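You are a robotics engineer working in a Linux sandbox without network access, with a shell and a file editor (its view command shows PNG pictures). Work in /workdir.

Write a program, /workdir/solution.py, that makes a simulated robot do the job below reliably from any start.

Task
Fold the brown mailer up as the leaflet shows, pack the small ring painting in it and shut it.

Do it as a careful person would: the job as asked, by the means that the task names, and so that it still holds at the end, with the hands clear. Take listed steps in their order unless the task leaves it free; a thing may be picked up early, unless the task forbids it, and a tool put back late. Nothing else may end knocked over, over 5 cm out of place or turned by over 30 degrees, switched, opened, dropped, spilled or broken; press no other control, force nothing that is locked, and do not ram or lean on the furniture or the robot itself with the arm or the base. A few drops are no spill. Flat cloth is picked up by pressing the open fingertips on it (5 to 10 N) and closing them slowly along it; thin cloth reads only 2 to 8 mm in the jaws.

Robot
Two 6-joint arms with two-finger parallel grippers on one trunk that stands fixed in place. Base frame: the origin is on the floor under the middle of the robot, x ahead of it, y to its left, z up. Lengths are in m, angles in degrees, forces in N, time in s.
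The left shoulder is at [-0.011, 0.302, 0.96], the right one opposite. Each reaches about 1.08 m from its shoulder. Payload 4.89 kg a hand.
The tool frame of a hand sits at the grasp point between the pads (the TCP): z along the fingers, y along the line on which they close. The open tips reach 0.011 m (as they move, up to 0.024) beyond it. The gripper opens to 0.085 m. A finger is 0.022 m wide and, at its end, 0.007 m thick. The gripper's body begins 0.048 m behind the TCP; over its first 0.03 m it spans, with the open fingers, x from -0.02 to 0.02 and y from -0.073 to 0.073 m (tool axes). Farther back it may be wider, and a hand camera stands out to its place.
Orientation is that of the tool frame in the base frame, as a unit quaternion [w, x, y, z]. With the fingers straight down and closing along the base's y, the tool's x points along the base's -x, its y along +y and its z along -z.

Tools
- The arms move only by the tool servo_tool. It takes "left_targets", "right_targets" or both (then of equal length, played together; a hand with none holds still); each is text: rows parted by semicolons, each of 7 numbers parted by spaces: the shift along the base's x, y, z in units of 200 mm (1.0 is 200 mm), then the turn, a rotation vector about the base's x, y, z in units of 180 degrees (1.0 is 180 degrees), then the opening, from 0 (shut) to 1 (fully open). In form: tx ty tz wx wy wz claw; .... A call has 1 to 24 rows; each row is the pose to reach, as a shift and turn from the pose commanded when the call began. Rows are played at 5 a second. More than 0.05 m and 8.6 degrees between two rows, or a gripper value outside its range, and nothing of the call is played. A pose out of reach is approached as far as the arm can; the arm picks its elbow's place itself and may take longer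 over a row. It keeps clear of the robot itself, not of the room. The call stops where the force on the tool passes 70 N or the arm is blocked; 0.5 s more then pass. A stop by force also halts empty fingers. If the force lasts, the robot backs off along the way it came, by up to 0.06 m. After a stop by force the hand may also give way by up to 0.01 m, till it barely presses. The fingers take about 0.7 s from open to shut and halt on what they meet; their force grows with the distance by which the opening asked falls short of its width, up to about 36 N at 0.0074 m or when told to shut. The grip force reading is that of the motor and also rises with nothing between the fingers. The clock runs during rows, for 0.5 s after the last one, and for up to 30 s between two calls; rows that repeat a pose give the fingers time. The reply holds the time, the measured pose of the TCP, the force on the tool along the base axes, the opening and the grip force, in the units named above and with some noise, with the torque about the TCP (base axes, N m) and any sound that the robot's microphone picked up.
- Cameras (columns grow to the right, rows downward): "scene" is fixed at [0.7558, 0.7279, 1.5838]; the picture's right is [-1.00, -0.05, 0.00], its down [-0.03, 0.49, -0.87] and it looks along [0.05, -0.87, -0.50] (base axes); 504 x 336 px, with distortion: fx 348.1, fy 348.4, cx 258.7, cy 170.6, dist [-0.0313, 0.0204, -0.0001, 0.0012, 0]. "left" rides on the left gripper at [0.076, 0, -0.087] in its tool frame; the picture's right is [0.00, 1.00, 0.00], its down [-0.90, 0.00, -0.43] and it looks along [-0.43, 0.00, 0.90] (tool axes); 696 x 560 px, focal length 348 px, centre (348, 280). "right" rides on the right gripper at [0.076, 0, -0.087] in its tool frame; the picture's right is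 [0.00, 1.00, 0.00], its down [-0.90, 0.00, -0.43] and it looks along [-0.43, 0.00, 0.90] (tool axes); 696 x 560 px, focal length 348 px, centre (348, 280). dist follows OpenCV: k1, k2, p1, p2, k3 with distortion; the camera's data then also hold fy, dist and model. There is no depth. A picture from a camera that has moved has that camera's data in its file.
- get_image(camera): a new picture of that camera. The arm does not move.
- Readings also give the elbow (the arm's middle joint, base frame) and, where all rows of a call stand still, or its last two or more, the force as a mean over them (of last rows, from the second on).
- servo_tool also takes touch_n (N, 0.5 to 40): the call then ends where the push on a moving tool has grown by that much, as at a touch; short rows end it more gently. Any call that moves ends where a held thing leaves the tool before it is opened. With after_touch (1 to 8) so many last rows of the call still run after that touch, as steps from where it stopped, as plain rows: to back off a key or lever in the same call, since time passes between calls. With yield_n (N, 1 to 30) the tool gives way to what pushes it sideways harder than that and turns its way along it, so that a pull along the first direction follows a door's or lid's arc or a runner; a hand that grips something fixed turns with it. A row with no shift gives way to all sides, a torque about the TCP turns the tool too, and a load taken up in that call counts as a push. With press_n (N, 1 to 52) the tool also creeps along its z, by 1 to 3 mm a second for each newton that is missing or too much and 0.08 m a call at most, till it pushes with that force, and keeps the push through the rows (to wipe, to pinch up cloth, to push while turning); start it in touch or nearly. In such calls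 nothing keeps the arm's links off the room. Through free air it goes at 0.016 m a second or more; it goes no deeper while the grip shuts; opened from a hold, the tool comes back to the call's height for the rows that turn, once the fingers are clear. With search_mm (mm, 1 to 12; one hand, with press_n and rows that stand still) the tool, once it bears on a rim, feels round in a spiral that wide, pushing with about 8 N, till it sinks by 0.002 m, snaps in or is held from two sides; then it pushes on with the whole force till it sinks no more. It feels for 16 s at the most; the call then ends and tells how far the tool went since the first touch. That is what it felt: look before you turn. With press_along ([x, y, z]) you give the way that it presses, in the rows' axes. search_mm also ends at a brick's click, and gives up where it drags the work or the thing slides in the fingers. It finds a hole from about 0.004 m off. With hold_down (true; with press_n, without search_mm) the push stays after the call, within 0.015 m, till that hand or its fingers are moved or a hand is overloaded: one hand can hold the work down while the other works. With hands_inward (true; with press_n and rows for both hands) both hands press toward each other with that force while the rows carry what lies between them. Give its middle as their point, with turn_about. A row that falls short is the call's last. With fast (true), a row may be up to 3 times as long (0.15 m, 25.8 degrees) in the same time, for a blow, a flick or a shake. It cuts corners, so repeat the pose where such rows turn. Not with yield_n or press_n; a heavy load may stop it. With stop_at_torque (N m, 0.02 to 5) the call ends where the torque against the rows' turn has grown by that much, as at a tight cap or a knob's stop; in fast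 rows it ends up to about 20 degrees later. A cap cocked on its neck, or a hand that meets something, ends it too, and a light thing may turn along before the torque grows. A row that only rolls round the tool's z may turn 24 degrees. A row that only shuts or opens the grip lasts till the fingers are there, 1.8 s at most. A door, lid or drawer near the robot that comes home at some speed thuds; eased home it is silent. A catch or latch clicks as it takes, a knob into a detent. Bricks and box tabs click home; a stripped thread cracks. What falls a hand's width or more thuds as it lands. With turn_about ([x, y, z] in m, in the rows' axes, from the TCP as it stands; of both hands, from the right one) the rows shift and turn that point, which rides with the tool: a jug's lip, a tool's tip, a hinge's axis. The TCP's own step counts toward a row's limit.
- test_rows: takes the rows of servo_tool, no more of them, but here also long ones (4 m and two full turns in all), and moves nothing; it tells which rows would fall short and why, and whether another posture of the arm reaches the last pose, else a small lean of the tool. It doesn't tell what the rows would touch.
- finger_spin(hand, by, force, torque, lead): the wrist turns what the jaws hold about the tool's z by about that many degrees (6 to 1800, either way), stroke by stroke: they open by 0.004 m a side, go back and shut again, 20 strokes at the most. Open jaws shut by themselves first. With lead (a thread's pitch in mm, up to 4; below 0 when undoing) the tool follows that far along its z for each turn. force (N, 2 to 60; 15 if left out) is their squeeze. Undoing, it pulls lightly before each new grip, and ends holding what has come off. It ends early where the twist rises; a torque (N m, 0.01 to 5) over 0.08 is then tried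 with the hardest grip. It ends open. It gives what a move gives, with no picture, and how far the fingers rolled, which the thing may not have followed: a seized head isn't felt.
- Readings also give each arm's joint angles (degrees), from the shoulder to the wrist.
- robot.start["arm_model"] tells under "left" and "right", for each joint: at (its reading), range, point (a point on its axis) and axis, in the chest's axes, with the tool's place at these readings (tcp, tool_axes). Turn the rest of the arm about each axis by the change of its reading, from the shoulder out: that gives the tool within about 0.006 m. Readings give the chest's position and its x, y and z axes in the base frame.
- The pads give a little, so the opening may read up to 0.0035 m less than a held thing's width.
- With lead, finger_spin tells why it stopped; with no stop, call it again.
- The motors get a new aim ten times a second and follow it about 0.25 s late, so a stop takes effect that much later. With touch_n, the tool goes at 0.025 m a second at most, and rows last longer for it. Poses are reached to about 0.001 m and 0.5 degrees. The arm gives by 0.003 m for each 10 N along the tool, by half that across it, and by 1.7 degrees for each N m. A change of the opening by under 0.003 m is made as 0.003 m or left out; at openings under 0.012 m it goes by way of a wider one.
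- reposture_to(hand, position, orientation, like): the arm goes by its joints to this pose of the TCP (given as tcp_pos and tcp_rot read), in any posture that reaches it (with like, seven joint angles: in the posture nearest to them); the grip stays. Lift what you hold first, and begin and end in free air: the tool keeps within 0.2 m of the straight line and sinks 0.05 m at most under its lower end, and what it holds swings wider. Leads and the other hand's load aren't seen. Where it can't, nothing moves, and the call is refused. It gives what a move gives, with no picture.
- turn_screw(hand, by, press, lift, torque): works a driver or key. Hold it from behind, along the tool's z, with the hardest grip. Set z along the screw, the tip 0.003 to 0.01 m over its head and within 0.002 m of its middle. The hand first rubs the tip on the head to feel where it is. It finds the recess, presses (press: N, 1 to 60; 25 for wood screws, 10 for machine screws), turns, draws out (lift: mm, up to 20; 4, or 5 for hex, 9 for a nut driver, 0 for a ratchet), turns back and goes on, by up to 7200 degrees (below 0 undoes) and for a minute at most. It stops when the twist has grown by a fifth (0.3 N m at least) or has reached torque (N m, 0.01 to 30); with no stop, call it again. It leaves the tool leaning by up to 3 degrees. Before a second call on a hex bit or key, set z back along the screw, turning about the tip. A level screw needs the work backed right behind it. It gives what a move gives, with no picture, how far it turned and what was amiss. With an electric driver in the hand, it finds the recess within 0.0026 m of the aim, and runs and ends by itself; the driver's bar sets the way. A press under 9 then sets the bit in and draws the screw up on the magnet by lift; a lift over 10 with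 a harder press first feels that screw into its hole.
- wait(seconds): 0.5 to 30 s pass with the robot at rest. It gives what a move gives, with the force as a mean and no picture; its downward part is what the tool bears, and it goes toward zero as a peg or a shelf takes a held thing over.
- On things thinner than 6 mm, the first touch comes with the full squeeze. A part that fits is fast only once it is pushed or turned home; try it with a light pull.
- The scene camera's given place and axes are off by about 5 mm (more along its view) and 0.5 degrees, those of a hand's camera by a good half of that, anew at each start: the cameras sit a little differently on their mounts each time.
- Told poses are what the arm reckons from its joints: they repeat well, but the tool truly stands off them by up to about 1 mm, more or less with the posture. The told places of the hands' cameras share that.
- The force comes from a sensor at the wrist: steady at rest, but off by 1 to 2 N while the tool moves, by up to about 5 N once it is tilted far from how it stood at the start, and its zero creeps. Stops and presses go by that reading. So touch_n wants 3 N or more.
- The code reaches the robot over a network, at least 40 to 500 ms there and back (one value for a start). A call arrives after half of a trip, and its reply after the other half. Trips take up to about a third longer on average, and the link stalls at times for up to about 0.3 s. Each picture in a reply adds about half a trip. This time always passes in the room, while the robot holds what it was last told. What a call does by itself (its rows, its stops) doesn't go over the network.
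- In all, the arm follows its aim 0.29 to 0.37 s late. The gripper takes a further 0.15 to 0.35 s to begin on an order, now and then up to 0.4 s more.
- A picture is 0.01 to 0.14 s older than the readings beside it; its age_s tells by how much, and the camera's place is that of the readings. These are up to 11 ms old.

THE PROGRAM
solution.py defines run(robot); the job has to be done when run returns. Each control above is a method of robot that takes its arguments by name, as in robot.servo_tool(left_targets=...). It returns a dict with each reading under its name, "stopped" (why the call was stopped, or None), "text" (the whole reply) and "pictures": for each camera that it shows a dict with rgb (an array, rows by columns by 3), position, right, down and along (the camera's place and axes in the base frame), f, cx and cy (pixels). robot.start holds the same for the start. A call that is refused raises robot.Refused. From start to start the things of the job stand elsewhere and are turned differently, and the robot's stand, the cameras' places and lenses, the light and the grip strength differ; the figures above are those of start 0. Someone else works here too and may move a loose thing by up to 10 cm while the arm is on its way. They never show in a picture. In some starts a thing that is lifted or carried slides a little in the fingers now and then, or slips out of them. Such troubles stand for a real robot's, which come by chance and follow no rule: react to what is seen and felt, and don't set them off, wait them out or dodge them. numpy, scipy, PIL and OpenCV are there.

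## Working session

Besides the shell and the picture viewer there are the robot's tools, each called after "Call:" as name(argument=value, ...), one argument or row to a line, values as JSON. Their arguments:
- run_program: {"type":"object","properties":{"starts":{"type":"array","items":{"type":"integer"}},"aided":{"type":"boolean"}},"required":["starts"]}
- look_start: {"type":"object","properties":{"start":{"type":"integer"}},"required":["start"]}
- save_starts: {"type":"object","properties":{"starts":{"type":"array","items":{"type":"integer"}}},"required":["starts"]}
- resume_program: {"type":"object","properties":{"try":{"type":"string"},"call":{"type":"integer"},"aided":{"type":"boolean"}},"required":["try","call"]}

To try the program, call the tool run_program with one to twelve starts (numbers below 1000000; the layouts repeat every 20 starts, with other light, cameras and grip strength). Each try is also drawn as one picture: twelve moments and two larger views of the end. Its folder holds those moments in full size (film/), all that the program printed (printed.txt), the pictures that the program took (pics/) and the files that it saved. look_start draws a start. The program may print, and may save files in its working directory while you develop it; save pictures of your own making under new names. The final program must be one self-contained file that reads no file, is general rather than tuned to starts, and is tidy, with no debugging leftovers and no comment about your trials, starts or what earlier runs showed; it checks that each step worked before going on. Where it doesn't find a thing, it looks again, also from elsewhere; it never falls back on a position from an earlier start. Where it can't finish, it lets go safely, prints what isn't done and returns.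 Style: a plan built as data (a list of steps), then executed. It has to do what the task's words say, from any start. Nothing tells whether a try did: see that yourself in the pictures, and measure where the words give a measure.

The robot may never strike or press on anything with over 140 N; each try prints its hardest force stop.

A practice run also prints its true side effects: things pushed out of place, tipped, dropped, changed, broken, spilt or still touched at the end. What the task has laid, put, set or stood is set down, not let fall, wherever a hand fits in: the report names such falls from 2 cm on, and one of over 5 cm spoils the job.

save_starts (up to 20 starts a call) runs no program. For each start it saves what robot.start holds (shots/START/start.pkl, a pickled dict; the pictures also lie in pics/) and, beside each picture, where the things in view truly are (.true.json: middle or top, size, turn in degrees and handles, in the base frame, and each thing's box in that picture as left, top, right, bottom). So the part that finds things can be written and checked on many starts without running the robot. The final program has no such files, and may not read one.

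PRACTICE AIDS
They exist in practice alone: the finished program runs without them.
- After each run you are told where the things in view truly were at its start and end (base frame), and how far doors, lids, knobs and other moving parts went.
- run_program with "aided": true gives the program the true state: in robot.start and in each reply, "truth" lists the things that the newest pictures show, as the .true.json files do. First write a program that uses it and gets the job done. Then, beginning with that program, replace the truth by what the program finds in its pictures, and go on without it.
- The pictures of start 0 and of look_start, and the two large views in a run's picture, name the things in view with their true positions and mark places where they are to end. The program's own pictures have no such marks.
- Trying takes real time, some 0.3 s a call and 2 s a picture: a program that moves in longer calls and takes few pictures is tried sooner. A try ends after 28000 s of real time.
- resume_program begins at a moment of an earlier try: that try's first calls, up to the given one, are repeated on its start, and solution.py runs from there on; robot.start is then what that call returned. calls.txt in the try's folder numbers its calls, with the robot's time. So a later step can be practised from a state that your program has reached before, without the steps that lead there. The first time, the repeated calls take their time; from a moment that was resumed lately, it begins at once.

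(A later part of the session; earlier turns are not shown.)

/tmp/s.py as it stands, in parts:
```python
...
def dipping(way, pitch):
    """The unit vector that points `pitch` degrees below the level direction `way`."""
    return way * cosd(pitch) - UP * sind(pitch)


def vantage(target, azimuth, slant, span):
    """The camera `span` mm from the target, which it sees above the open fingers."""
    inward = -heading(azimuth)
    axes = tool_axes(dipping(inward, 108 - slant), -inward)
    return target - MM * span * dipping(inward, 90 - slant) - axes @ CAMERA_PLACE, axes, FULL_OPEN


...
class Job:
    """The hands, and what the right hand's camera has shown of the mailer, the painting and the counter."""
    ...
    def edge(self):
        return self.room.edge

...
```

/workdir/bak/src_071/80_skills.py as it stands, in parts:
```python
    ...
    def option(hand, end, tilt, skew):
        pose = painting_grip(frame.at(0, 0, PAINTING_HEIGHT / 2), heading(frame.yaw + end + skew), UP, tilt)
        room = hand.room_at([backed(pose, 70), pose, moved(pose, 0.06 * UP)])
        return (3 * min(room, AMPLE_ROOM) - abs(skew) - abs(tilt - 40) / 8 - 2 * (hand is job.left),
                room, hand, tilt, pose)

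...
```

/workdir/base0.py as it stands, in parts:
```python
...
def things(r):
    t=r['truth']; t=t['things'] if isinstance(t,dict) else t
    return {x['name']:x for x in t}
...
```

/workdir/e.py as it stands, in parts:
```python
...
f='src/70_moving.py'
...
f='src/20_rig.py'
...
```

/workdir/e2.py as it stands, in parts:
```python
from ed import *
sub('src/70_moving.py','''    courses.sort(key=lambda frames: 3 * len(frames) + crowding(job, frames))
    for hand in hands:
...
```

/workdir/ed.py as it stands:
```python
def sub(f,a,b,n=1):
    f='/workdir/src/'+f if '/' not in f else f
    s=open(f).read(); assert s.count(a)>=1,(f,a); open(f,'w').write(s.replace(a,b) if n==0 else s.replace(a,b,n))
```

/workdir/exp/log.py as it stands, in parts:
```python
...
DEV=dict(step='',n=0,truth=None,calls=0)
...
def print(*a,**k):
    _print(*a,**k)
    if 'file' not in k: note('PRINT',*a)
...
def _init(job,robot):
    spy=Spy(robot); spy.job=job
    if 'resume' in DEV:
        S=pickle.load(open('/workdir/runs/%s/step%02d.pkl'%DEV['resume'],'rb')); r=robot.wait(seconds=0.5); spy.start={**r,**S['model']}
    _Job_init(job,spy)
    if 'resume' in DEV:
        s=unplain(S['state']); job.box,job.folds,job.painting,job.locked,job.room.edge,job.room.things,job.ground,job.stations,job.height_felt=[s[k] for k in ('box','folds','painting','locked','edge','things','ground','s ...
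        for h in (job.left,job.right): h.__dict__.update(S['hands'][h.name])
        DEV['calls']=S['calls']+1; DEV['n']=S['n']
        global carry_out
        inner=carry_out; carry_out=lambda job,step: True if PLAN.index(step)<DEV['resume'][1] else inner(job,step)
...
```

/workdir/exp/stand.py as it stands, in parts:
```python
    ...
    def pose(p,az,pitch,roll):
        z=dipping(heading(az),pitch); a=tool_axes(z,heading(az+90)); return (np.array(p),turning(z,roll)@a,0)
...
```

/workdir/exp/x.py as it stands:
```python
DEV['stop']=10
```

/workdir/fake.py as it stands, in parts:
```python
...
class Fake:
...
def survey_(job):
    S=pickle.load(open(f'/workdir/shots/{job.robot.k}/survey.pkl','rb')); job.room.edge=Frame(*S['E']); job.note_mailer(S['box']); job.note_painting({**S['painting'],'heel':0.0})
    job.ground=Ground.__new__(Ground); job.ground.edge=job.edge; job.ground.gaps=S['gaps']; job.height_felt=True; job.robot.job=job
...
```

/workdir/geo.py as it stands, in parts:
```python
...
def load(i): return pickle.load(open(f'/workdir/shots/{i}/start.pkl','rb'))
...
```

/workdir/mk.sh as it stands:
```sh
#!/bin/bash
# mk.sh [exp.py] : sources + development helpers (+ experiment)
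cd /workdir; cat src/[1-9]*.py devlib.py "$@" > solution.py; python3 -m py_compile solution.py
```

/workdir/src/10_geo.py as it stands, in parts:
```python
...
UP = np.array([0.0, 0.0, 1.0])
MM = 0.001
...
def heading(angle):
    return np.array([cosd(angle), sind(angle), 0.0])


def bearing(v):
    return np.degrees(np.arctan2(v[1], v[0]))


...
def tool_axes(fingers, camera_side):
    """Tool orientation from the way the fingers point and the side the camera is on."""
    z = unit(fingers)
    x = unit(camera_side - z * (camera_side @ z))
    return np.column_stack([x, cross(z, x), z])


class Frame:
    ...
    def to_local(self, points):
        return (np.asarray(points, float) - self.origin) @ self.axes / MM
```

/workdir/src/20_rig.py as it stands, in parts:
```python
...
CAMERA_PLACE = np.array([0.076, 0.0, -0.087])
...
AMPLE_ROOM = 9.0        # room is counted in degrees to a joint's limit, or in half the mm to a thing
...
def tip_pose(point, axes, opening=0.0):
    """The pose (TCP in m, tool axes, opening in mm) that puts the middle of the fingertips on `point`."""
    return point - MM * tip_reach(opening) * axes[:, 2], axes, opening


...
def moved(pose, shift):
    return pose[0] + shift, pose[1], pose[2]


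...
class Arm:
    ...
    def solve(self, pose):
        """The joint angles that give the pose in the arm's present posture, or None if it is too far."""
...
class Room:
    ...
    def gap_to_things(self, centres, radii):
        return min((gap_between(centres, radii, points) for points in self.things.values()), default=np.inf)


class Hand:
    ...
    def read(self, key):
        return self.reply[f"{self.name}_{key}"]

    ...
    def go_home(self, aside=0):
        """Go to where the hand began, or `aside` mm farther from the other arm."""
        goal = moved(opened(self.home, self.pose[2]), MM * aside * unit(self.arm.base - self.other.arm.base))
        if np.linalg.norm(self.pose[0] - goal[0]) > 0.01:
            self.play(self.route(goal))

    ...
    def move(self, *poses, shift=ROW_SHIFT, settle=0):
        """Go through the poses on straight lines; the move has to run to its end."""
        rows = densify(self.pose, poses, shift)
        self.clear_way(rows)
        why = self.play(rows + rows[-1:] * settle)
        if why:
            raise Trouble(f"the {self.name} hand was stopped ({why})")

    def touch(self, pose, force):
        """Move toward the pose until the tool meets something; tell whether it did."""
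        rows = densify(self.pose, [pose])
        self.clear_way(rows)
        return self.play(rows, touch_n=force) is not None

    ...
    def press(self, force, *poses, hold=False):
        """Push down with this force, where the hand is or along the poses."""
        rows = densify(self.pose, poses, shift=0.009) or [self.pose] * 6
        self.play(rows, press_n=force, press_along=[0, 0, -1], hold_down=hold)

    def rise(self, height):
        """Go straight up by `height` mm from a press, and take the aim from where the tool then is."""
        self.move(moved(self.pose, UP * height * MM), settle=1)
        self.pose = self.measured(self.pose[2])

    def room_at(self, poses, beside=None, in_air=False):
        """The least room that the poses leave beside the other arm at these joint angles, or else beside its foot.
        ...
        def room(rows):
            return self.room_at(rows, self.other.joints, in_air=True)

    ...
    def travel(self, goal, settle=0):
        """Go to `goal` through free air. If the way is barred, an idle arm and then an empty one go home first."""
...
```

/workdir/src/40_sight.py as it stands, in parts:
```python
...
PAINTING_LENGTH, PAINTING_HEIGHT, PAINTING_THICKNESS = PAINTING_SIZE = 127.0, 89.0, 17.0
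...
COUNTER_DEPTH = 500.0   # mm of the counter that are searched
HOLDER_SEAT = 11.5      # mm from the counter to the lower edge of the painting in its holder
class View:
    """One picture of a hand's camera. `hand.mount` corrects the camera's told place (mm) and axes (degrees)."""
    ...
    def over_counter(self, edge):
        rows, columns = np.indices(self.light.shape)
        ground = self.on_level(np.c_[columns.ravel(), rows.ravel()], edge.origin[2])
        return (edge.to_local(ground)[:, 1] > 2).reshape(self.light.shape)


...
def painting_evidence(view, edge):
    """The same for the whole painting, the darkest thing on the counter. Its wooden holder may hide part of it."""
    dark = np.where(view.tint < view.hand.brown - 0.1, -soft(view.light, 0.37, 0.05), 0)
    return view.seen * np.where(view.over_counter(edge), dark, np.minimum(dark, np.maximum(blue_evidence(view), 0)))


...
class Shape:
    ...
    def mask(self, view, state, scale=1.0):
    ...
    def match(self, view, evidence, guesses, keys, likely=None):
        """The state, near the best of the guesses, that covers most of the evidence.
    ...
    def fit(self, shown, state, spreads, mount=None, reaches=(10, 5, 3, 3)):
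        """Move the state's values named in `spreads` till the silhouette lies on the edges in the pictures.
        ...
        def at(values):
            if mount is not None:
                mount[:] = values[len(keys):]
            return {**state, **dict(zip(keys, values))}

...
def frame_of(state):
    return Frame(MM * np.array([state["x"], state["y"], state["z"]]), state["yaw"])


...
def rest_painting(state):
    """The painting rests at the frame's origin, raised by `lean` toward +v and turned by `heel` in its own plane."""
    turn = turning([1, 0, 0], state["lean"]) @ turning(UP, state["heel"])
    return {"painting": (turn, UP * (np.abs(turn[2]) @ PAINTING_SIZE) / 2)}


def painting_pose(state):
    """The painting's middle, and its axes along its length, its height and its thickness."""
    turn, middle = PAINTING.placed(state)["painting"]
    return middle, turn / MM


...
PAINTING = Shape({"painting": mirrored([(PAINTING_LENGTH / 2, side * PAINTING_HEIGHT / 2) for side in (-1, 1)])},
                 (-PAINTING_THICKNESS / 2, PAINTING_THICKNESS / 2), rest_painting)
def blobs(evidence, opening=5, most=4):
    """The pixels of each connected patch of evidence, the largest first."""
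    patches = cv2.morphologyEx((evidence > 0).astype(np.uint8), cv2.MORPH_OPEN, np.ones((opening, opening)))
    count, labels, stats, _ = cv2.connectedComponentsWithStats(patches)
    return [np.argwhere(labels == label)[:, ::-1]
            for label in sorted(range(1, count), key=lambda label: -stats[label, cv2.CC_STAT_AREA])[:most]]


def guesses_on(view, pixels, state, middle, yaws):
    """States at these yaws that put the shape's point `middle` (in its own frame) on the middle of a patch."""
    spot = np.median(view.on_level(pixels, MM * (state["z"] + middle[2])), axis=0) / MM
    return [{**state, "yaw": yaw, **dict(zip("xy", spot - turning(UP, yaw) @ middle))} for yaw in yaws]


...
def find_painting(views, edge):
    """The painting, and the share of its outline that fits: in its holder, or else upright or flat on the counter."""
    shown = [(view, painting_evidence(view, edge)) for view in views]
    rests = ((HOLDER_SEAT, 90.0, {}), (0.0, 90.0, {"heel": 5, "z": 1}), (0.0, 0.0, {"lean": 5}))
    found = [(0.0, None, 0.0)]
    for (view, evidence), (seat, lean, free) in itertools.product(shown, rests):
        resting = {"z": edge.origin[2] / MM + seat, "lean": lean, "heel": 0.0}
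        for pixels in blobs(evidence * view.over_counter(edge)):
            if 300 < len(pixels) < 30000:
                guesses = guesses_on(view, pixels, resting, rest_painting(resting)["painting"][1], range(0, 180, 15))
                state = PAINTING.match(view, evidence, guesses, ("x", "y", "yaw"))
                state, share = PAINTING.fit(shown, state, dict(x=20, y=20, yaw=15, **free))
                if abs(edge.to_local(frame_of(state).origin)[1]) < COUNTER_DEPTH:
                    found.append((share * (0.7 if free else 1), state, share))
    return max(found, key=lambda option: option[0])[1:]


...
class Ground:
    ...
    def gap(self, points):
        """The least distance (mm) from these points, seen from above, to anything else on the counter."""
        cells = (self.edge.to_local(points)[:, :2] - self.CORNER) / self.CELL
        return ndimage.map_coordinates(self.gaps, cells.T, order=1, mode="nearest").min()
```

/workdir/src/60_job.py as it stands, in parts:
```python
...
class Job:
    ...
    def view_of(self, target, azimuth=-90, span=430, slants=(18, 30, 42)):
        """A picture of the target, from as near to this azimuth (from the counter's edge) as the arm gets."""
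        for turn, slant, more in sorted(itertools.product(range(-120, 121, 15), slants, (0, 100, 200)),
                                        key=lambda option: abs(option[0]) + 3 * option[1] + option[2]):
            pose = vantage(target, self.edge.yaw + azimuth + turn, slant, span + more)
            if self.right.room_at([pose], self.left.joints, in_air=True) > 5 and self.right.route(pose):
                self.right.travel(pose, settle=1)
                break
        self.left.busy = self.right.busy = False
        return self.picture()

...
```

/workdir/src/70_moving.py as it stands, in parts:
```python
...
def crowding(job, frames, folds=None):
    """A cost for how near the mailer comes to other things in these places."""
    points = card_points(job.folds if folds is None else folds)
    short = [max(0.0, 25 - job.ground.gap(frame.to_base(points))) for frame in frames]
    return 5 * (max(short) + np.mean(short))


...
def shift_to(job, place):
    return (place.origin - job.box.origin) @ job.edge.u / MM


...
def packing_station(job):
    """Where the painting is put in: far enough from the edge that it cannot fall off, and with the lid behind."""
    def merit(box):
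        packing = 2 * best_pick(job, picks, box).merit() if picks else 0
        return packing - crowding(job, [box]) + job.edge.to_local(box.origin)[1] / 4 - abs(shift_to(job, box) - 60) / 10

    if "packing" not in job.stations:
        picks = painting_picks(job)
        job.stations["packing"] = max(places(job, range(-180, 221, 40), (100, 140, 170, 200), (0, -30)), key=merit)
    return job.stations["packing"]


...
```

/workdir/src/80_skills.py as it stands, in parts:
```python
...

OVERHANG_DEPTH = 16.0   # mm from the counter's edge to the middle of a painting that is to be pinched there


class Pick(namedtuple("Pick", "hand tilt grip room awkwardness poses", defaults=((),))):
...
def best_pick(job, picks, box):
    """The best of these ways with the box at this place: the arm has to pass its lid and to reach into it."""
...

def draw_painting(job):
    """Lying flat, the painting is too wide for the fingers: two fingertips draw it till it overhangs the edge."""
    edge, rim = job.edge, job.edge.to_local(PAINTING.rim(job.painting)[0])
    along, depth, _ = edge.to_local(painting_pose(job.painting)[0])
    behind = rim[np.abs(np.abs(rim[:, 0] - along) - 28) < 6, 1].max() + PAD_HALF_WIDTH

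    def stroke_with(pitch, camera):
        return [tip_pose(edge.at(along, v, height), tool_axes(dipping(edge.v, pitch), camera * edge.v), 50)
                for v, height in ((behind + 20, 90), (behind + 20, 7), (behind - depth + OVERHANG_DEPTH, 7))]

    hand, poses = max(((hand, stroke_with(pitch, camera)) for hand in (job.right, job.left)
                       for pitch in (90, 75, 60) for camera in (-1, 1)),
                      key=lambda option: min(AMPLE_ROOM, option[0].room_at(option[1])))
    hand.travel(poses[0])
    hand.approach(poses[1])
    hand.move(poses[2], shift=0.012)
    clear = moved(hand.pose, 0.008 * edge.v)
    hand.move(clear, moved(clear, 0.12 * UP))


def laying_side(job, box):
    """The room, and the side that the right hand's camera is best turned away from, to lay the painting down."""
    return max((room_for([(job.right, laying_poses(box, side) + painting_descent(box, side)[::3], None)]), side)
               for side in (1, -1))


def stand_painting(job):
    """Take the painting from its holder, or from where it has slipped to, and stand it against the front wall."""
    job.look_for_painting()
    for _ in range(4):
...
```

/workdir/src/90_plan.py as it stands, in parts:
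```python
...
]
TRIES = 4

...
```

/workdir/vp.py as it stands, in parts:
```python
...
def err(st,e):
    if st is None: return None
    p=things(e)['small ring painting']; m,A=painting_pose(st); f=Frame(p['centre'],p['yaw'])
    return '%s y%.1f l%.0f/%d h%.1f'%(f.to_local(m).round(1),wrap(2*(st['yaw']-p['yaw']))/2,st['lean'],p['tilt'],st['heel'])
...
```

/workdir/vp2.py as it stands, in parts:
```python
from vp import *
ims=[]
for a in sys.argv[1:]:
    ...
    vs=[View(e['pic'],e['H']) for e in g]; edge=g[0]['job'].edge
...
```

View /workdir/v/p.png

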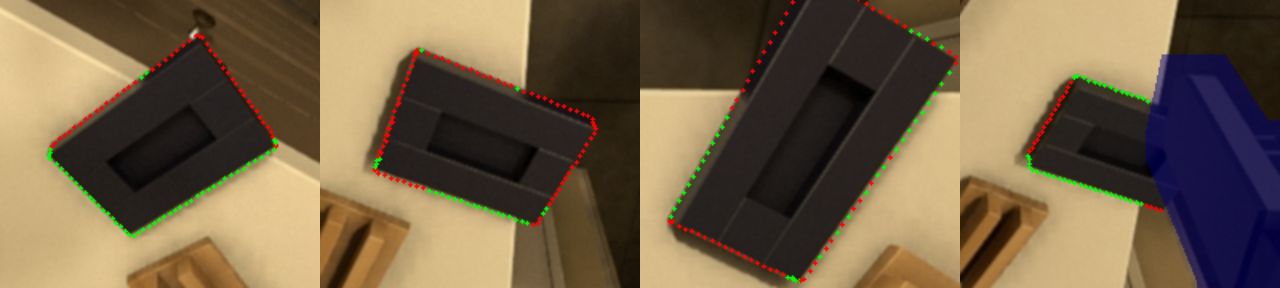

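```bash
cd /workdir && cat > e1.py <<'EOF'
from ed import *
s=open('src/80_skills.py').read(); a=s.index('def draw_painting'); b=s.index('def laying_side')
s=s[:a]+'''def draw_painting(job):
    """Lying flat, the painting is too wide for the fingers: they press on its frame and draw it to the edge."""
    edge, rim, (middle, axes) = job.edge, job.room.things.pop("painting"), painting_pose(job.painting)
    frame = middle + MM * np.copysign(FRAME_BAR, axes[:, 1] @ edge.v) * axes[:, 1]
    spot, depth = edge.at(*edge.to_local(frame)[:2]), edge.to_local(middle)[1]

    def clearance(way):
        return sum(min(20, job.ground.gap(points), job.room.gap_to_things(points, 0.0))
                   for points in (rim + part * way for part in np.linspace(0, 1, 8)))

    way = max((MM * ((OVERHANG_DEPTH - depth) * edge.v + aside * edge.u) for aside in (0, 50, -50, 100, -100)),
              key=clearance)
    options = [(hand, tool_axes(dipping(heading(bearing(spot - hand.arm.base)), pitch), heading(edge.yaw + camera)))
               for pitch in (90, 75, 60) for hand in (job.right, job.left) for camera in range(-90, 270, 45)]
    hand, tool = max(options, key=lambda option: min(AMPLE_ROOM, option[0].room_at(
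        [tip_pose(point, option[1]) for point in (spot + 0.12 * UP, spot + 0.03 * UP, spot + 0.03 * UP + way)],
        in_air=True)))
    hand.travel(tip_pose(spot + 0.12 * UP, tool))
    hand.touch(tip_pose(spot, tool), 4)
    if edge.to_local(hand.tip)[2] > PAINTING_THICKNESS + 8:
        # It is propped on something, so that its place is less sure: it stays back from the edge for now.
        way *= max(0.0, 1 - 45 / (depth - OVERHANG_DEPTH))
    hand.press(10, hand.pose, moved(hand.pose, way), hold=True)
    hand.rise(20)
    hand.move(moved(hand.pose, 0.08 * UP))
    job.left.go_home()


'''+s[b:]
open('src/80_skills.py','w').write(s)
sub('src/80_skills.py','''that is to be pinched there
''','''that is to be pinched there
FRAME_BAR = 29.0        # mm from the painting's middle to that of a long bar of its frame
''')
sub('src/40_sight.py','''    """The painting, and the share of its outline that fits: in its holder, or else upright or flat on the counter."""''','''    """The painting, and the share of its outline that fits: in its holder, on the counter, or else propped up."""''')
sub('src/40_sight.py','''    rests = ((HOLDER_SEAT, 90.0, {}), (0.0, 90.0, {"heel": 5, "z": 1}), (0.0, 0.0, {"lean": 5}))
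''','''    rests = ((HOLDER_SEAT, 90.0, [{}]), (0.0, 90.0, [{}, {"heel": 5, "z": 1}]), (0.0, 0.0, [{}, {"lean": 5}]))
''')
sub('src/40_sight.py','''(seat, lean, free) in itertools.product(shown, rests):''','''(seat, lean, freedoms) in itertools.product(shown, rests):''')
sub('src/40_sight.py','''                state = PAINTING.match(view, evidence, guesses, ("x", "y", "yaw"))
                state, share = PAINTING.fit(shown, state, dict(x=20, y=20, yaw=15, **free))
                if abs(edge.to_local(frame_of(state).origin)[1]) < COUNTER_DEPTH:
                    found.append((share * (0.7 if free else 1), state, share))
''','''                rough = PAINTING.match(view, evidence, guesses, ("x", "y", "yaw"))
                for free in freedoms:
                    state, share = PAINTING.fit(shown, rough, dict(x=20, y=20, yaw=15, **free))
                    if abs(edge.to_local(frame_of(state).origin)[1]) < COUNTER_DEPTH:
                        found.append((share * (0.7 if free else 1), state, share))
''')
sub('src/90_plan.py','TRIES = 4','TRIES = 5')
EOF
python3 e1.py; (./py vp.py 120_start100 120_start102 120_start104 120_start108 115_start101 115_start103 115_start105 115_start106 115_start107 > /tmp/c1.txt & ./py vp.py 120_start111 120_start213 120_start216 120_start129 115_start110 115_start112 119_start214 117_start128 > /tmp/c2.txt; wait); cat /tmp/c1.txt /tmp/c2.txt | sed 's/ h0.0//g; s/  */ /g'
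```

```text
start100 0 0.42 [ 0. -1.1 -0.2] y0.2 l90/90 6s | start100 4 0.57 [-0. -0.6 -0.2] y0.1 l90/90 2s | start100 30 0.59 [-0. -0.2 0.6] y0.2 l90/90 2s | start100 34 0.66 [-0.1 0.4 0.9] y0.1 l-9/9 3s | start100 36 0.46 [ 1.9 1.4 -5.9] y0.2 l0/9 2s | start100 39 0.45 [ 1.9 1.2 -5.9] y0.3 l0/9 2s | start100 42 0.46 [ 1.8 1.1 -5.9] y0.3 l0/9 3s | 
start102 0 0.22 [ 1.3 -0.4 -3.4] y0.3 l90/90 4s | start102 4 0.40 [ 1.5 0.6 -3.4] y0.6 l90/90 1s | start102 34 0.39 [ 0.9 0. -0.3] y0.6 l90/90 2s | start102 38 0.50 [0.5 0. 0.2] y0.2 l0/180 2s | start102 40 0.66 [1.2 0.1 0.2] y0.2 l0/180 2s | start102 42 0.47 [0.7 0.1 0.2] y-0.0 l0/180 2s | start102 44 0.58 [1.1 0.3 0.2] y0.2 l0/180 2s | start102 46 0.54 [0.1 0.4 0.2] y0.5 l0/180 3s | 
start104 0 0.19 [-0.8 -1. -1.6] y-0.4 l90/90 7s | start104 4 0.40 [ 1.5 -2.6 -1.6] y-0.3 l90/90 3s | start104 34 0.40 [ 1.9 -2.4 0.1] y-0.5 l90/90 2s | start104 38 0.51 [ 0.8 -1.8 0.6] y0.6 l90/90 1s | start104 40 0.29 [ 0. -3.6 12.1] y0.1 l90/90 3s | 
start108 0 0.31 [ 1.1 0.3 -0.4] y-0.8 l90/90 4s | start108 4 0.37 [ 1.9 1.4 -0.4] y-0.3 l90/90 2s | start108 30 0.37 [ 2. 1.2 -0.3] y-0.5 l90/90 1s | start108 34 0.38 [ 6.2 -1.2 0.2] y-0.5 l0/180 2s | start108 36 0.43 [-0.1 -1.5 0.2] y-0.6 l0/180 3s | start108 38 0.45 [ 0. -1.5 0.2] y-0.5 l0/180 2s | start108 40 0.35 [-0.1 -1.9 0.2] y-0.3 l0/180 2s | start108 42 0.39 [ 8.3 -1.7 0.2] y-0.5 l0/180 4s | start108 44 0.36 [ 8.2 -1.6 0.2] y-0.5 l0/180 1s | start108 46 0.66 [ 8.2 -1.1 0.2] y-0.1 l0/180 2s | start108 48 0.45 [ 0.1 -1.6 0.2] y-0.5 l0/180 2s | start108 50 0.60 [ 0.5 -1.2 0.2] y-0.2 l0/180 2s | start108 52 0.41 [-0.8 -1.3 0.2] y0.1 l0/180 2s | start108 55 0.59 [ 0.6 -0.6 0.2] y0.2 l0/180 2s | start108 57 0.41 [-0.4 -1. 0.2] y-0.1 l0/180 4s | 
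start101 0 0.53 [-0.6 -1.2 -0.5] y-0.2 l90/90 3s | start101 4 0.55 [-0.4 -1. -0.5] y-0.2 l90/90 3s | start101 28 0.55 [-0.2 -1.2 0.1] y-0.1 l90/90 3s | 
start103 0 0.27 [ 1.1 -0.1 -0. ] y1.0 l90/90 4s | start103 4 0.39 [ 0.4 -0.6 -0. ] y0.2 l90/90 2s | start103 32 0.38 [ 0.5 -0.7 0.2] y0.2 l90/90 3s | 
start105 0 0.41 [ 0.8 -0.5 0. ] y-0.2 l90/90 4s | start105 4 0.51 [-0.4 -0.5 0. ] y0.2 l90/90 2s | start105 32 0.52 [-0.1 -0.5 -0.2] y0.2 l90/90 1s | 
start106 0 0.27 [ 1.4 -2.4 -0.5] y-0.2 l90/90 3s | start106 4 0.40 [ 0.6 -1.8 -0.5] y-0.1 l90/90 1s | start106 30 0.40 [ 1.4 -2.3 -0. ] y0.0 l90/90 1s | 
start107 0 0.39 [-1.3 -0.9 -0.6] y-0.2 l90/90 4s | start107 4 0.44 [-1.1 -1.3 -0.6] y-0.5 l90/90 1s | start107 32 0.43 [-1.1 -1.5 0.3] y-0.6 l90/90 1s | 
start111 0 0.35 [0.1 0.1 0.6] y-0.3 l90/90 4s | start111 4 0.55 [ 0.3 -0.3 0.6] y-0.1 l90/90 2s | start111 30 0.54 [ 0. 0.1 -0.2] y-0.2 l90/90 2s | start111 34 0.66 [-0.4 0.4 0.3] y-0.0 l90/90 2s | start111 36 0.60 [-0.5 0.4 0.3] y-0.1 l90/90 3s | 
start213 0 0.41 [ 0.6 -0.2 -0.8] y-0.9 l90/90 4s | start213 4 0.57 [ 0.4 0.3 -0.8] y-0.9 l90/90 2s | start213 28 0.59 [-0.1 1.1 0.2] y-0.9 l90/90 2s | start213 32 0.41 [ 14.3 8.3 -22.5] y8.5 l13/148 2s | start213 34 0.31 [ 17.6 19.7 -17.1] y17.5 l21/148 2s | start213 37 0.36 [ -9.8 17.2 -22.7] y89.2 l13/148 2s | start213 40 0.11 [ 8.7 28.3 -32.3] y0.2 l0/148 3s | start213 42 0.33 [ -9.4 16.5 -23.2] y88.5 l12/148 2s | 
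start216 0 0.23 [ 14.3 -44.3 -48.9] y0.3 l0/90 6s | start216 4 0.55 [-0.2 -0.9 -1.4] y0.2 l90/90 2s | start216 32 0.55 [-0.4 -0.2 0.4] y0.1 l90/90 2s | start216 36 0.60 [-0.5 0.7 0.9] y0.5 l0/0 3s | start216 38 0.58 [-0. 0.4 0.9] y0.5 l0/0 4s | start216 40 0.56 [0.1 0.2 0.9] y0.5 l0/0 3s | start216 42 0.45 [-0.3 -0.1 0.9] y0.2 l0/0 2s | 
start129 0 0.51 [-2.6 -0.9 -1.3] y0.0 l90/90 6s | start129 4 0.48 [-87.5 -65. -48.8] y37.5 l0/90 3s | start129 36 0.51 [-78.2 -77.1 -47.2] y50.1 l0/90 3s | start129 40 0.97 [-1.6 -0.9 0.8] y-0.0 l0/0 2s | start129 42 0.65 [-1.2 -0.5 0.8] y0.2 l0/0 3s | start129 44 0.46 [-2. -0.3 0.8] y0.1 l0/0 3s | start129 46 0.52 [-1.7 -0.7 0.8] y0.2 l0/0 3s | 
start110 0 0.15 [ 4.6 -0.7 1.8] y-0.1 l90/90 6s | start110 4 0.37 [ 2.4 -0.2 1.8] y-0.3 l90/90 2s | start110 32 0.37 [2.2 0.2 0.5] y-0.1 l90/90 3s | 
start112 0 0.48 [ 0.2 -0. -0.5] y0.5 l90/90 5s | start112 4 0.54 [-0.2 -0.1 -0.5] y0.6 l90/90 3s | start112 32 0.54 [-0.1 -0.1 -0.3] y0.6 l90/90 1s | 
start214 0 0.43 [-0.4 -0.6 0.2] y0.3 l90/90 4s | start214 4 0.53 [-0.1 -0.6 0.2] y0.3 l90/90 2s | start214 32 0.55 [-0.2 -0.5 0.1] y0.4 l90/90 2s | 
start128 0 0.28 [ 0.8 -0.1 -1.6] y-0.6 l90/90 3s | start128 4 0.35 [ 1.3 0.5 -1.6] y-0.5 l90/90 3s | start128 30 0.34 [ 1.8 0.4 -0.9] y-0.6 l90/90 2s | 
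```

```bash
cd /workdir && cat > vp5.py <<'EOF'
from vp import *
for run in sys.argv[1:]:
    es=load(run); lp=[e for e in es if e['tag']=='look_for_painting']
    for g in [lp[i:i+2] for i in range(0,len(lp)-1,2)]:
        vs=[View(e['pic'],e['H']) for e in g]; edge=g[0]['job'].edge; shown=[(v,painting_evidence(v,edge)) for v in vs]; out=[]
        for seat,lean in ((HOLDER_SEAT,90.),(0,90.),(0,0.)):
            best=0
            for view,evidence in shown:
                resting = {"z": edge.origin[2] / MM+seat, "lean": lean, "heel": 0.0}
                for pixels in blobs(evidence * view.over_counter(edge)):
                    if 300 < len(pixels) < 30000:
                        guesses = guesses_on(view, pixels, resting, rest_painting(resting)["painting"][1], range(0, 180, 15))
                        best=max(best,PAINTING.fit(shown, PAINTING.match(view, evidence, guesses, ("x", "y", "yaw")), dict(x=20, y=20, yaw=15))[1])
            out.append('%.0f'%(100*best))
        p=[things(e)['small ring painting'] for e in g if 'small ring painting' in things(e)]
        print('%s:%d t%s z%.0f'%(run[9:],g[0]['n'],p[0]['tilt'],1000*p[0]['foot_top_z'][0]-911) if p else '-','/'.join(out),end=' | ')
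    print()
EOF
(./py vp5.py 116_start69 117_start129 119_start209 120_start129 120_start104 120_start102 115_start110 117_start128 > /tmp/c1.txt & ./py vp5.py 120_start111 120_start216 120_start100 120_start108 115_start103 115_start106 > /tmp/c2.txt; wait); cat /tmp/c1.txt /tmp/c2.txt
```

```text
111:4 t90 z12 55/35/29 | 111:30 t90 z12 54/40/29 | 111:34 t90 z0 33/66/28 | 111:36 t90 z0 41/60/26 | 
216:4 t90 z12 55/41/25 | 216:32 t90 z12 55/43/23 | 216:36 t0 z0 25/18/60 | 216:38 t0 z0 11/11/58 | 216:40 t0 z0 11/11/56 | 216:42 t0 z0 7/8/45 | 
100:4 t90 z12 57/20/22 | 100:30 t90 z12 59/23/21 | 100:34 t9 z0 14/21/40 | 100:36 t9 z0 33/35/46 | 100:39 t9 z0 32/35/45 | 100:42 t9 z0 22/36/46 | 
108:4 t90 z12 37/26/25 | 108:30 t90 z12 37/25/22 | 108:34 t180 z0 26/29/38 | 108:36 t180 z0 13/15/43 | 108:38 t180 z0 13/12/45 | 108:40 t180 z0 15/13/35 | 108:42 t180 z0 12/14/39 | 108:44 t180 z0 13/12/36 | 108:46 t180 z0 21/21/66 | 108:48 t180 z0 13/13/44 | 108:50 t180 z0 8/9/60 | 108:52 t180 z0 9/9/41 | 108:55 t180 z0 18/22/59 | 108:57 t180 z0 10/9/41 | 
103:4 t90 z12 39/27/14 | 103:32 t90 z12 38/26/14 | 
106:4 t90 z12 40/32/18 | 106:30 t90 z12 40/27/18 | Traceback (most recent call last):
  File "/workdir/vp5.py", line 3, in <module>
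    es=load(run); lp=[e for e in es if e['tag']=='look_for_painting']
  File "/workdir/vt.py", line 5, in load
    S=pickle.load(open(sorted(glob.glob(f'runs/{run}/step*.pkl'))[0],'rb')); k=int(run.split('start')[1])
                       ~~~~~~~~~~~~~~~~~~~~~~~~~~~~~~~~~~~~~~~~~~^^^
IndexError: list index out of range
```

```bash
cd /workdir && (./py vp5.py 117_start129 119_start209 120_start129  > /tmp/c1.txt & ./py vp5.py 120_start104 120_start102 115_start110 117_start128 > /tmp/c2.txt; wait); cat /tmp/c1.txt /tmp/c2.txt; ./py vp2.py 120_start129:36 120_start102:34
```

```text
129:4 t90 z12 39/33/39 | 129:37 t90 z12 57/53/22 | 
209:4 t90 z12 44/38/41 | 209:36 t90 z12 58/55/24 | 
129:4 t90 z12 37/32/48 | 129:36 t90 z12 42/42/51 | 129:40 t0 z0 29/52/97 | 129:42 t0 z0 24/25/65 | 129:44 t0 z0 15/16/46 | 129:46 t0 z0 9/5/52 | 
104:4 t90 z12 40/33/16 | 104:34 t90 z12 40/33/18 | 104:38 t90 z0 36/51/49 | 104:40 t90 z0 29/28/16 | 
102:4 t90 z12 40/28/16 | 102:34 t90 z12 39/32/17 | 102:38 t180 z0 14/13/50 | 102:40 t180 z0 14/12/66 | 102:42 t180 z0 20/23/47 | 102:44 t180 z0 22/11/58 | 102:46 t180 z0 24/9/54 | 
110:4 t90 z12 37/32/16 | 110:32 t90 z12 37/32/16 | 
128:4 t90 z12 35/22/25 | 128:30 t90 z12 34/24/14 | 
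120_start129:36 0.5111111111111111 [-78.2 -77.1 -47.2] y50.1 l0/90 h0.0
120_start102:34 0.3869346733668342 [ 0.9  0.  -0.3] y0.6 l90/90 h0.0
```

View /workdir/v/p.png

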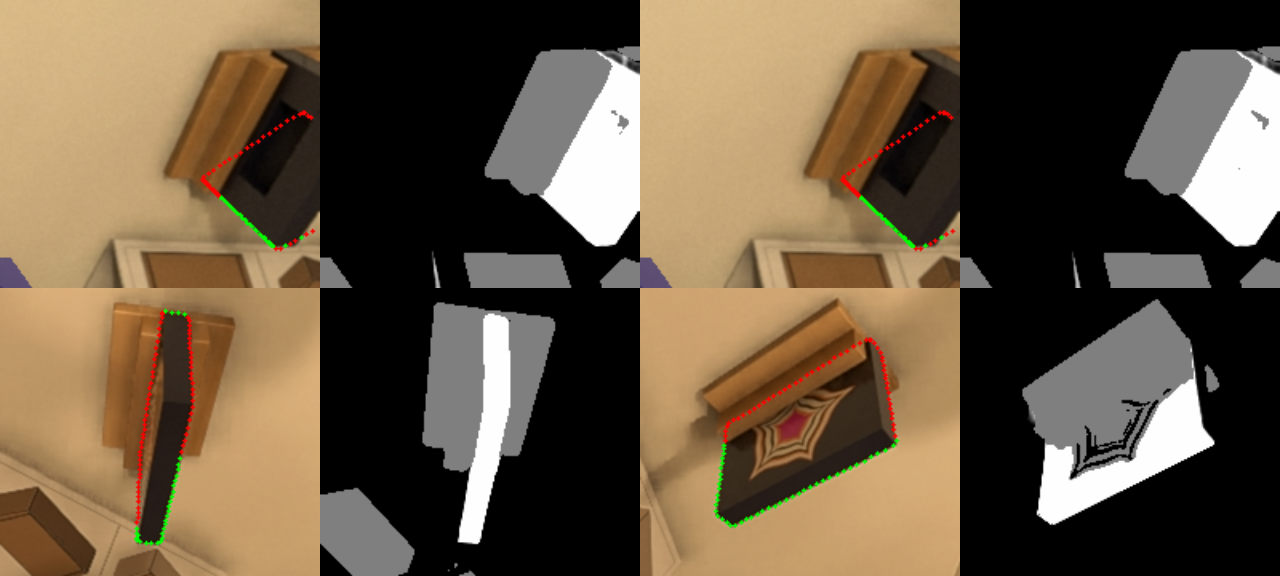

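```bash
cd /workdir && grep -n "def vantage" -A8 src/*.py; grep -B3 -A6 "pic 4 look_for\|pic 36 look_for" runs/120_start129/log.txt | cut -c1-110; cat > s9v.py <<'EOF'
exec(open('fake.py').read().split("if __name")[0])
k=9; r=Fake(k); r.k=k; r.notes=[]; job=Job(r); survey_(job); t=painting_pose(job.painting)[0]
print(job.edge.to_local(t).round(),job.edge.to_local(job.left.pose[0]).round(),job.edge.to_local(job.right.arm.base).round())
for az in range(-210,150,30):
    print(az,' | '.join(' '.join('%3.0f/%3.0f'%(max(-99,job.right.room_at([p],job.left.joints,in_air=True)),max(-99,job.right.room_at([p],in_air=True))) for p in [vantage(t,job.edge.yaw+az,s,380+m) for m in (0,100,200)]) for s in (18,30,42)),job.edge.to_local(vantage(t,job.edge.yaw+az,42,580)[0]).round())
EOF
./py s9v.py
```

```text
src/50_poses.py:14:def vantage(target, azimuth, slant, span):
src/50_poses.py-15-    """The camera `span` mm from the target, which it sees above the open fingers."""
src/50_poses.py-16-    inward = -heading(azimuth)
src/50_poses.py-17-    axes = tool_axes(dipping(inward, 108 - slant), -inward)
src/50_poses.py-18-    return target - MM * span * dipping(inward, 90 - slant) - axes @ CAMERA_PLACE, axes, FULL_OPEN
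src/50_poses.py-19-
src/50_poses.py-20-
src/50_poses.py-21-def pinch(box, panel, folds, spot, way, camera, lift=0.0):
src/50_poses.py-22-    """The pads on both faces of a panel. The tips' `spot` and the fingers' `way` are given on the flat blank."""
  7 t18 r _travel/travel/send [-90.8 -22.1 292.1] w85.2 [ 0.8  0.2 -1.1]  
 pic 3 survey 
  PAINT 51% lean 90 heel 0 err [-2.6 -0.9 -1.3] y0.0 tilt 90
 pic 4 look_for_painting 
 pic 5 look_for_painting 
  PAINT 37% lean 90 heel 0 err [-2.7 -2.  -1.3] y-1.3 tilt 90
STEP 1 draw the blank to the counter's edge calls 10
  11 t28 r _travel/travel/send [ -0.   30.3 149.8] w0.0 [ 0.3 -0.8 -0.7]  
 pic 6 confirm 
  AGREE 100%
--
  220 t558 r _travel/travel/send [   0.4 -103.3  346.4] w85.2 [ 0.5  0.7 -0.9]  
 pic 35 look 
  SEE 99% err [-0.2  1.6  0.3] y-0.3 moved [0. 1.] y-0 
 pic 36 look_for_painting 
 pic 37 look_for_painting 
  PAINT 42% lean 90 heel 0 err [-3.2  6.1  0.3] y8.3 tilt 90
  224 t565 l travel/go_home/send [-251.1 -343.5  315.5] w0.0 [ 0.5 -0.1 -1.4]  
  225 t568 l travel/go_home/send [-501.  -344.3  315.4] w0.0 [ 0.  -0.3 -0.8]  
  226 t574 r _travel/travel/send [-284.2  -71.7  174. ] w50.4 [ 1.6  1.8 -0.3]  
  227 t576 r _travel/travel/send [-379.9  -62.8  119.8] w50.4 [ 1.6  1.9 -0.8]  
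[ 81. 241.  56.] [164. -75. 332.] [ 840. -517.   49.]
-210 -99/-99 -99/-99 -99/-99 | -99/-99 -99/-99 -99/-99 | -99/-99 -99/-99 -99/-99 [-164.  382.  438.]
-180 -99/-99 -99/-99 -99/-99 | -99/-99 -99/-99 -99/-99 | -99/-99 -99/-99 -99/-99 [-202.  241.  438.]
-150 -99/-99 -99/-99 -99/-99 | -99/-99 -99/-99 -99/-99 | -99/-99 -99/-99 -99/-99 [-164.   99.  438.]
-120 -99/-99 -99/-99 -99/-99 | -99/-99 -99/-99 -99/-99 | -99/-99 -99/-99 -99/-99 [-61.  -5. 438.]
-90 -99/-99 -99/-99 -99/-99 | -99/-99 -99/-99 -99/-99 | -99/-99 -99/-99 -99/-99 [ 81. -43. 438.]
-60 -99/-99 -99/-99 -99/-99 | -99/-99 -99/-99 -99/-99 | -99/-99 -99/-99 -99/-99 [223.  -5. 438.]
-30 -99/-99 -99/-99 -99/-99 | -99/-99 -99/-99 -99/-99 | -99/-99 -99/-99 -99/-99 [326.  99. 438.]
0 -99/-99 -99/-99 -99/-99 | -99/-99 -99/-99 -99/-99 | -99/-99 -99/-99 -99/-99 [364. 241. 438.]
30 -99/-99 -99/-99 -99/-99 | -99/-99 -99/-99 -99/-99 | -99/-99 -99/-99 -99/-99 [326. 382. 438.]
60 -99/-99 -99/-99 -99/-99 | -99/-99 -99/-99 -99/-99 | -99/-99 -99/-99 -99/-99 [223. 486. 438.]
90 -99/-99 -99/-99 -99/-99 | -99/-99 -99/-99 -99/-99 | -99/-99 -99/-99 -99/-99 [ 81. 524. 438.]
120 -99/-99 -99/-99 -99/-99 | -99/-99 -99/-99 -99/-99 | -99/-99 -99/-99 -99/-99 [-61. 486. 438.]
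```

```bash
cd /workdir && cat > e1.py <<'EOF'
from ed import *
sub('src/60_job.py','''        """A picture of the target, from as near to this azimuth (from the counter's edge) as the arm gets."""
        for turn, slant, more in sorted(itertools.product(range(-120, 121, 15), slants, (0, 100, 200)),
                                        key=lambda option: abs(option[0]) + 3 * option[1] + option[2]):
            pose = vantage(target, self.edge.yaw + azimuth + turn, slant, span + more)
''','''        """A picture of the target, from as near to this azimuth (from the counter's edge) as the arm gets.

        Where the target lies too far off, the camera aims short of it.
        """
        homeward = MM * heading(bearing(self.right.arm.base - target))
        options = itertools.product(range(-120, 121, 15), slants, (0, 100, 200), range(0, 301, 60))
        for turn, slant, more, short in sorted(options, key=lambda option: np.abs(option) @ (1, 3, 1, 4)):
            pose = vantage(target + short * homeward, self.edge.yaw + azimuth + turn, slant, span + more)
''')
EOF
python3 e1.py; cat > s9v.py <<'EOF'
exec(open('fake.py').read().split("if __name")[0])
for k in range(20):
  r=Fake(k); r.k=k; r.notes=[]; job=Job(r); survey_(job); t=painting_pose(job.painting)[0]; r.gap=r.slack=r.cg=r.tg=r.sg=r.og=r.og2=999; out=[]
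  job.view_of(job.box.origin)
  for az in (-90,0):
    job.view_of(t,az,380); p,A,_=job.right.pose; c=p+A@CAMERA_PLACE; l=(t-c)@A; z=l@[-.43,0,.9]
    out.append('%s px (%d,%d)'%((job.edge.to_local(c)-job.edge.to_local(t)).round(),348+348*l[1]/z,280+348*(l@[-.9,0,-.43])/z))
  print(k,*out)
EOF
./py s9v.py
```

```text
0 [ 180. -180.  282.] px (347,233) [254.  -0. 282.] px (347,233)
1 [  66. -246.  282.] px (348,233) [184. -49. 329.] px (348,233)
2 [ 180. -180.  282.] px (348,233) [254.   0. 282.] px (348,233)
3 [ 127. -220.  282.] px (347,233) [254.  -0. 282.] px (347,233)
4 [ 180. -180.  282.] px (347,233) [254.  -0. 282.] px (347,233)
5 [  66. -246.  282.] px (348,233) [254.   0. 282.] px (348,233)
6 [ 180. -180.  282.] px (347,233) [254.  -0. 282.] px (347,233)
7 [ 127. -220.  282.] px (348,233) [254.   0. 282.] px (348,233)
8 [ 220. -127.  282.] px (348,233) [246. -66. 282.] px (348,233)
9 [ 222. -222.  282.] px (348,271) [ 263. -170.  282.] px (335,269)
10 [ 180. -180.  282.] px (348,233) [254.   0. 282.] px (348,233)
11 [ 180. -180.  282.] px (347,233) [254.  -0. 282.] px (347,233)
12 [ 134. -134.  329.] px (347,233) [190.  -0. 329.] px (347,233)
13 [ 278. -161.  357.] px (347,233) [310. -83. 357.] px (347,233)
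14 [ 127. -220.  282.] px (347,233) [254.  -0. 282.] px (347,233)
15 [ 127. -220.  282.] px (348,233) [254.   0. 282.] px (348,233)
16 [ 180. -180.  282.] px (347,233) [254.  -0. 282.] px (347,233)
17 [ 220. -127.  282.] px (347,233) [246. -66. 282.] px (347,233)
18 [  66. -246.  282.] px (348,233) [254.   0. 282.] px (348,233)
19 [ 127. -220.  282.] px (348,233) [254.   0. 282.] px (348,233)
```

```bash
cd /workdir && python3 - <<'EOF'
s=open('vp5.py').read()
s=s.replace("best=0\n","best=(None,0)\n").replace("dict(x=20, y=20, yaw=15))[1])","dict(x=20, y=20, yaw=15)),key=lambda x:x[1])")
s=s.replace("out.append('%.0f'%(100*best))","M=[PAINTING.mask(v,best[0]) for v in vs]; pos=sum((np.maximum(e,0)*m).sum() for (v,e),m in zip(shown,M)); neg=-sum((np.minimum(e,0)*m).sum() for (v,e),m in zip(shown,M)); out.append('%.0f(%.0f-%.0f)'%(100*best[1],pos/100,neg/100))")
open('vp5.py','w').write(s)
EOF
(./py vp5.py 117_start129 120_start129 120_start100 120_start111 > /tmp/c1.txt & ./py vp5.py 120_start104 120_start102 115_start110 117_start128 120_start216 > /tmp/c2.txt; wait); cat /tmp/c1.txt /tmp/c2.txt
```

```text
129:4 t90 z12 39(155-3)/33(152-2)/39(118-2) | 129:37 t90 z12 57(98-3)/53(98-2)/22(81-6) | 
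129:4 t90 z12 37(154-4)/32(150-1)/48(106-3) | 129:36 t90 z12 42(85-1)/42(86-1)/51(68-2) | 129:40 t0 z0 29(105-63)/52(97-58)/97(124-51) | 129:42 t0 z0 24(81-68)/25(77-58)/65(106-58) | 129:44 t0 z0 15(66-68)/16(69-56)/46(152-66) | 129:46 t0 z0 9(2-1)/5(38-3)/52(111-61) | 
100:4 t90 z12 57(116-5)/20(110-4)/22(83-38) | 100:30 t90 z12 59(121-4)/23(114-2)/21(88-35) | 100:34 t9 z0 14(80-43)/21(80-34)/40(129-42) | 100:36 t9 z0 33(64-28)/35(65-26)/46(105-34) | 100:39 t9 z0 32(66-33)/35(65-31)/45(107-45) | 100:42 t9 z0 22(61-35)/36(66-31)/46(107-45) | 
111:4 t90 z12 55(82-24)/35(75-25)/29(57-36) | 111:30 t90 z12 54(81-27)/40(73-28)/29(57-39) | 111:34 t90 z0 33(109-18)/66(115-8)/28(97-55) | 111:36 t90 z0 41(88-9)/60(91-3)/26(76-46) | 
104:4 t90 z12 40(85-8)/33(80-7)/16(68-37) | 104:34 t90 z12 40(86-10)/33(80-9)/18(50-24) | 104:38 t90 z0 36(125-4)/51(125-1)/49(125-6) | 104:40 t90 z0 29(70-27)/28(66-29)/16(67-71) | 
102:4 t90 z12 40(55-11)/28(52-12)/16(41-44) | 102:34 t90 z12 39(56-13)/32(53-12)/17(41-44) | 102:38 t180 z0 14(63-47)/13(67-38)/50(124-4) | 102:40 t180 z0 14(84-18)/12(81-14)/66(190-10) | 102:42 t180 z0 20(73-2)/23(72-2)/47(230-2) | 102:44 t180 z0 22(96-16)/11(84-10)/58(186-6) | 102:46 t180 z0 24(96-17)/9(82-10)/54(187-5) | 
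110:4 t90 z12 37(61-22)/32(60-20)/16(46-49) | 110:32 t90 z12 37(61-22)/32(59-20)/16(46-50) | 
128:4 t90 z12 35(47-6)/22(5-56)/25(5-29) | 128:30 t90 z12 34(48-5)/24(44-4)/14(5-25) | 
216:4 t90 z12 55(122-7)/41(114-10)/25(97-19) | 216:32 t90 z12 55(121-9)/43(113-11)/23(97-20) | 216:36 t0 z0 25(97-63)/18(92-57)/60(185-99) | 216:38 t0 z0 11(28-17)/11(30-18)/58(109-65) | 216:40 t0 z0 11(24-8)/11(24-10)/56(103-61) | 216:42 t0 z0 7(20-9)/8(21-11)/45(99-60) | 
```

```bash
cd /workdir && cat > e1.py <<'EOF'
from ed import *
sub('src/40_sight.py','''                    if abs(edge.to_local(frame_of(state).origin)[1]) < COUNTER_DEPTH:
                        found.append((share * (0.7 if free else 1), state, share))
''','''                    covered = sum((PAINTING.mask(other, state) * (dark > 0)).sum() for other, dark in shown)
                    if abs(edge.to_local(frame_of(state).origin)[1]) < COUNTER_DEPTH:
                        found.append((share * covered ** 0.5 * (0.7 if free else 1) * (1 if lean else 0.75), state, share))
''')
sub('src/40_sight.py','''                        found.append((share * covered ** 0.5 * (0.7 if free else 1) * (1 if lean else 0.75), state, share))
''','''                        likely = (0.7 if free else 1) * (1 if lean else 0.75)
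                        found.append((likely * share * np.sqrt(covered), state, share))
''')
EOF
python3 e1.py; cat > vpq.py <<'EOF'
from vp import *
for run in sys.argv[1:]:
    es=load(run); groups=[[e for e in es if e['tag'] in('<listcomp>','survey') and e['step'][0]==0]]
    lp=[e for e in es if e['tag']=='look_for_painting']; groups+=[lp[i:i+2] for i in range(0,len(lp)-1,2)]; print(run[9:],end=': ')
    for g in groups:
        later=[e for e in es if e['n']>g[-1]['n']] or [g[-1]]; vs=[View(e['pic'],e['H']) for e in g]
        for e in g: e['H'].mount=later[0]['mount']
        edge=later[0]['job'].edge; e=[e for e in g if 'small ring painting' in things(e)]
        st,sh=find_painting(vs,edge)
        if not e: print('none %.0f'%(100*sh),end=' '); continue
        e=e[-1]; bad=np.linalg.norm(painting_pose(st)[0]-things(e)['small ring painting']['centre'])>0.006
        print('[%d %.0f %s]'%(g[0]['n'],100*sh,err(st,e)) if bad else '%.0f'%(100*sh),end=' ')
    print()
EOF
(./py vpq.py 120_start100 120_start102 120_start104 120_start108 115_start101 115_start103 115_start105 115_start106 115_start107 119_start209 117_start129 > /tmp/c1.txt & ./py vpq.py 120_start111 120_start213 120_start216 120_start129 115_start110 115_start112 119_start214 117_start128 119_start211 > /tmp/c2.txt; wait); cat /tmp/c1.txt /tmp/c2.txt | sed 's/ h0.0//g; s/  */ /g'
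```

```text
100: 42 57 59 66 [36 46 [ 1.9 1.4 -5.9] y0.2 l0/9] [39 45 [ 1.9 1.2 -5.9] y0.3 l0/9] [42 46 [ 1.8 1.1 -5.9] y0.3 l0/9] 
102: 22 40 39 50 66 47 58 54 
104: 19 40 40 51 [40 29 [ 0. -3.6 12.1] y0.1 l90/90] 
108: 31 37 37 [34 38 [ 6.2 -1.2 0.2] y-0.5 l0/180] 43 45 35 [42 39 [ 8.3 -1.7 0.2] y-0.5 l0/180] [44 36 [ 8.2 -1.6 0.2] y-0.5 l0/180] [46 66 [ 8.2 -1.1 0.2] y-0.1 l0/180] 44 60 41 59 41 
101: 53 55 55 
103: 27 39 38 
105: 41 51 52 
106: 27 40 40 
107: 39 44 43 
209: 48 44 58 
129: 52 39 57 
111: 35 55 54 66 60 
213: 41 57 59 [32 41 [ 14.3 8.3 -22.5] y8.5 l13/148] [34 26 [20. 9.8 16.3] y-81.0 l90/148 h12.4] [37 36 [ -9.8 17.2 -22.7] y89.2 l13/148] [40 11 [ 8.7 28.3 -32.3] y0.2 l0/148] [42 19 [20. -4.3 15.2] y-87.5 l90/148] 
216: 19 55 55 60 58 56 45 
129: 51 37 [36 42 [-3.2 6.1 0.3] y8.3 l90/90] 97 65 46 52 
110: 15 37 37 
112: 48 54 54 
214: 43 53 55 
128: 28 35 34 
211: [0 35 [ 10.4 9.1 -12.5] y0.3 l90/90] 54 55 
```

```bash
cd /workdir && cat > e1.py <<'EOF'
from ed import *
sub('src/70_moving.py','''    """Where the painting is put in: far enough from the edge that it cannot fall off, and with the lid behind."""
    def merit(box):
        packing = 2 * best_pick(job, picks, box).merit() if picks else 0
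        return packing - crowding(job, [box]) + job.edge.to_local(box.origin)[1] / 4 - abs(shift_to(job, box) - 60) / 10
''','''    """Where the painting is put in: well back from the edge and from its holder, with the lid behind the box."""
    def merit(box):
        packing = 2 * best_pick(job, picks, box).merit() if picks else 0
        apart = np.linalg.norm(box.origin - frame_of(job.painting).origin) / MM
        return packing - crowding(job, [box]) + job.edge.to_local(box.origin)[1] / 4 - abs(apart - 400) / 10
''')
sub('exp/log.py',"h.__dict__.update(S['hands'][h.name])","h.__dict__.update({k:v for k,v in S['hands'][h.name].items() if k!='pose' or not DEV.get('later')}); h.home_joints=h.arm.solve(h.home)")
EOF
python3 e1.py; echo "DEV.update(stop=10,resume=('120_start100',8),later=1)" > exp/x.py; ./mk.sh exp/log.py exp/x.py; sed -n 214,218p runs/120_start100/calls.txt;  sed -n 204,208p runs/120_start213/calls.txt
```

```text
214 529.0 s servo_tool
215 530.3 s servo_tool
216 533.6 s servo_tool
217 534.0 s get_image
218 537.1 s servo_tool
204 471.5 s servo_tool
205 474.7 s servo_tool
206 477.6 s servo_tool
207 477.7 s get_image
208 480.4 s servo_tool
```

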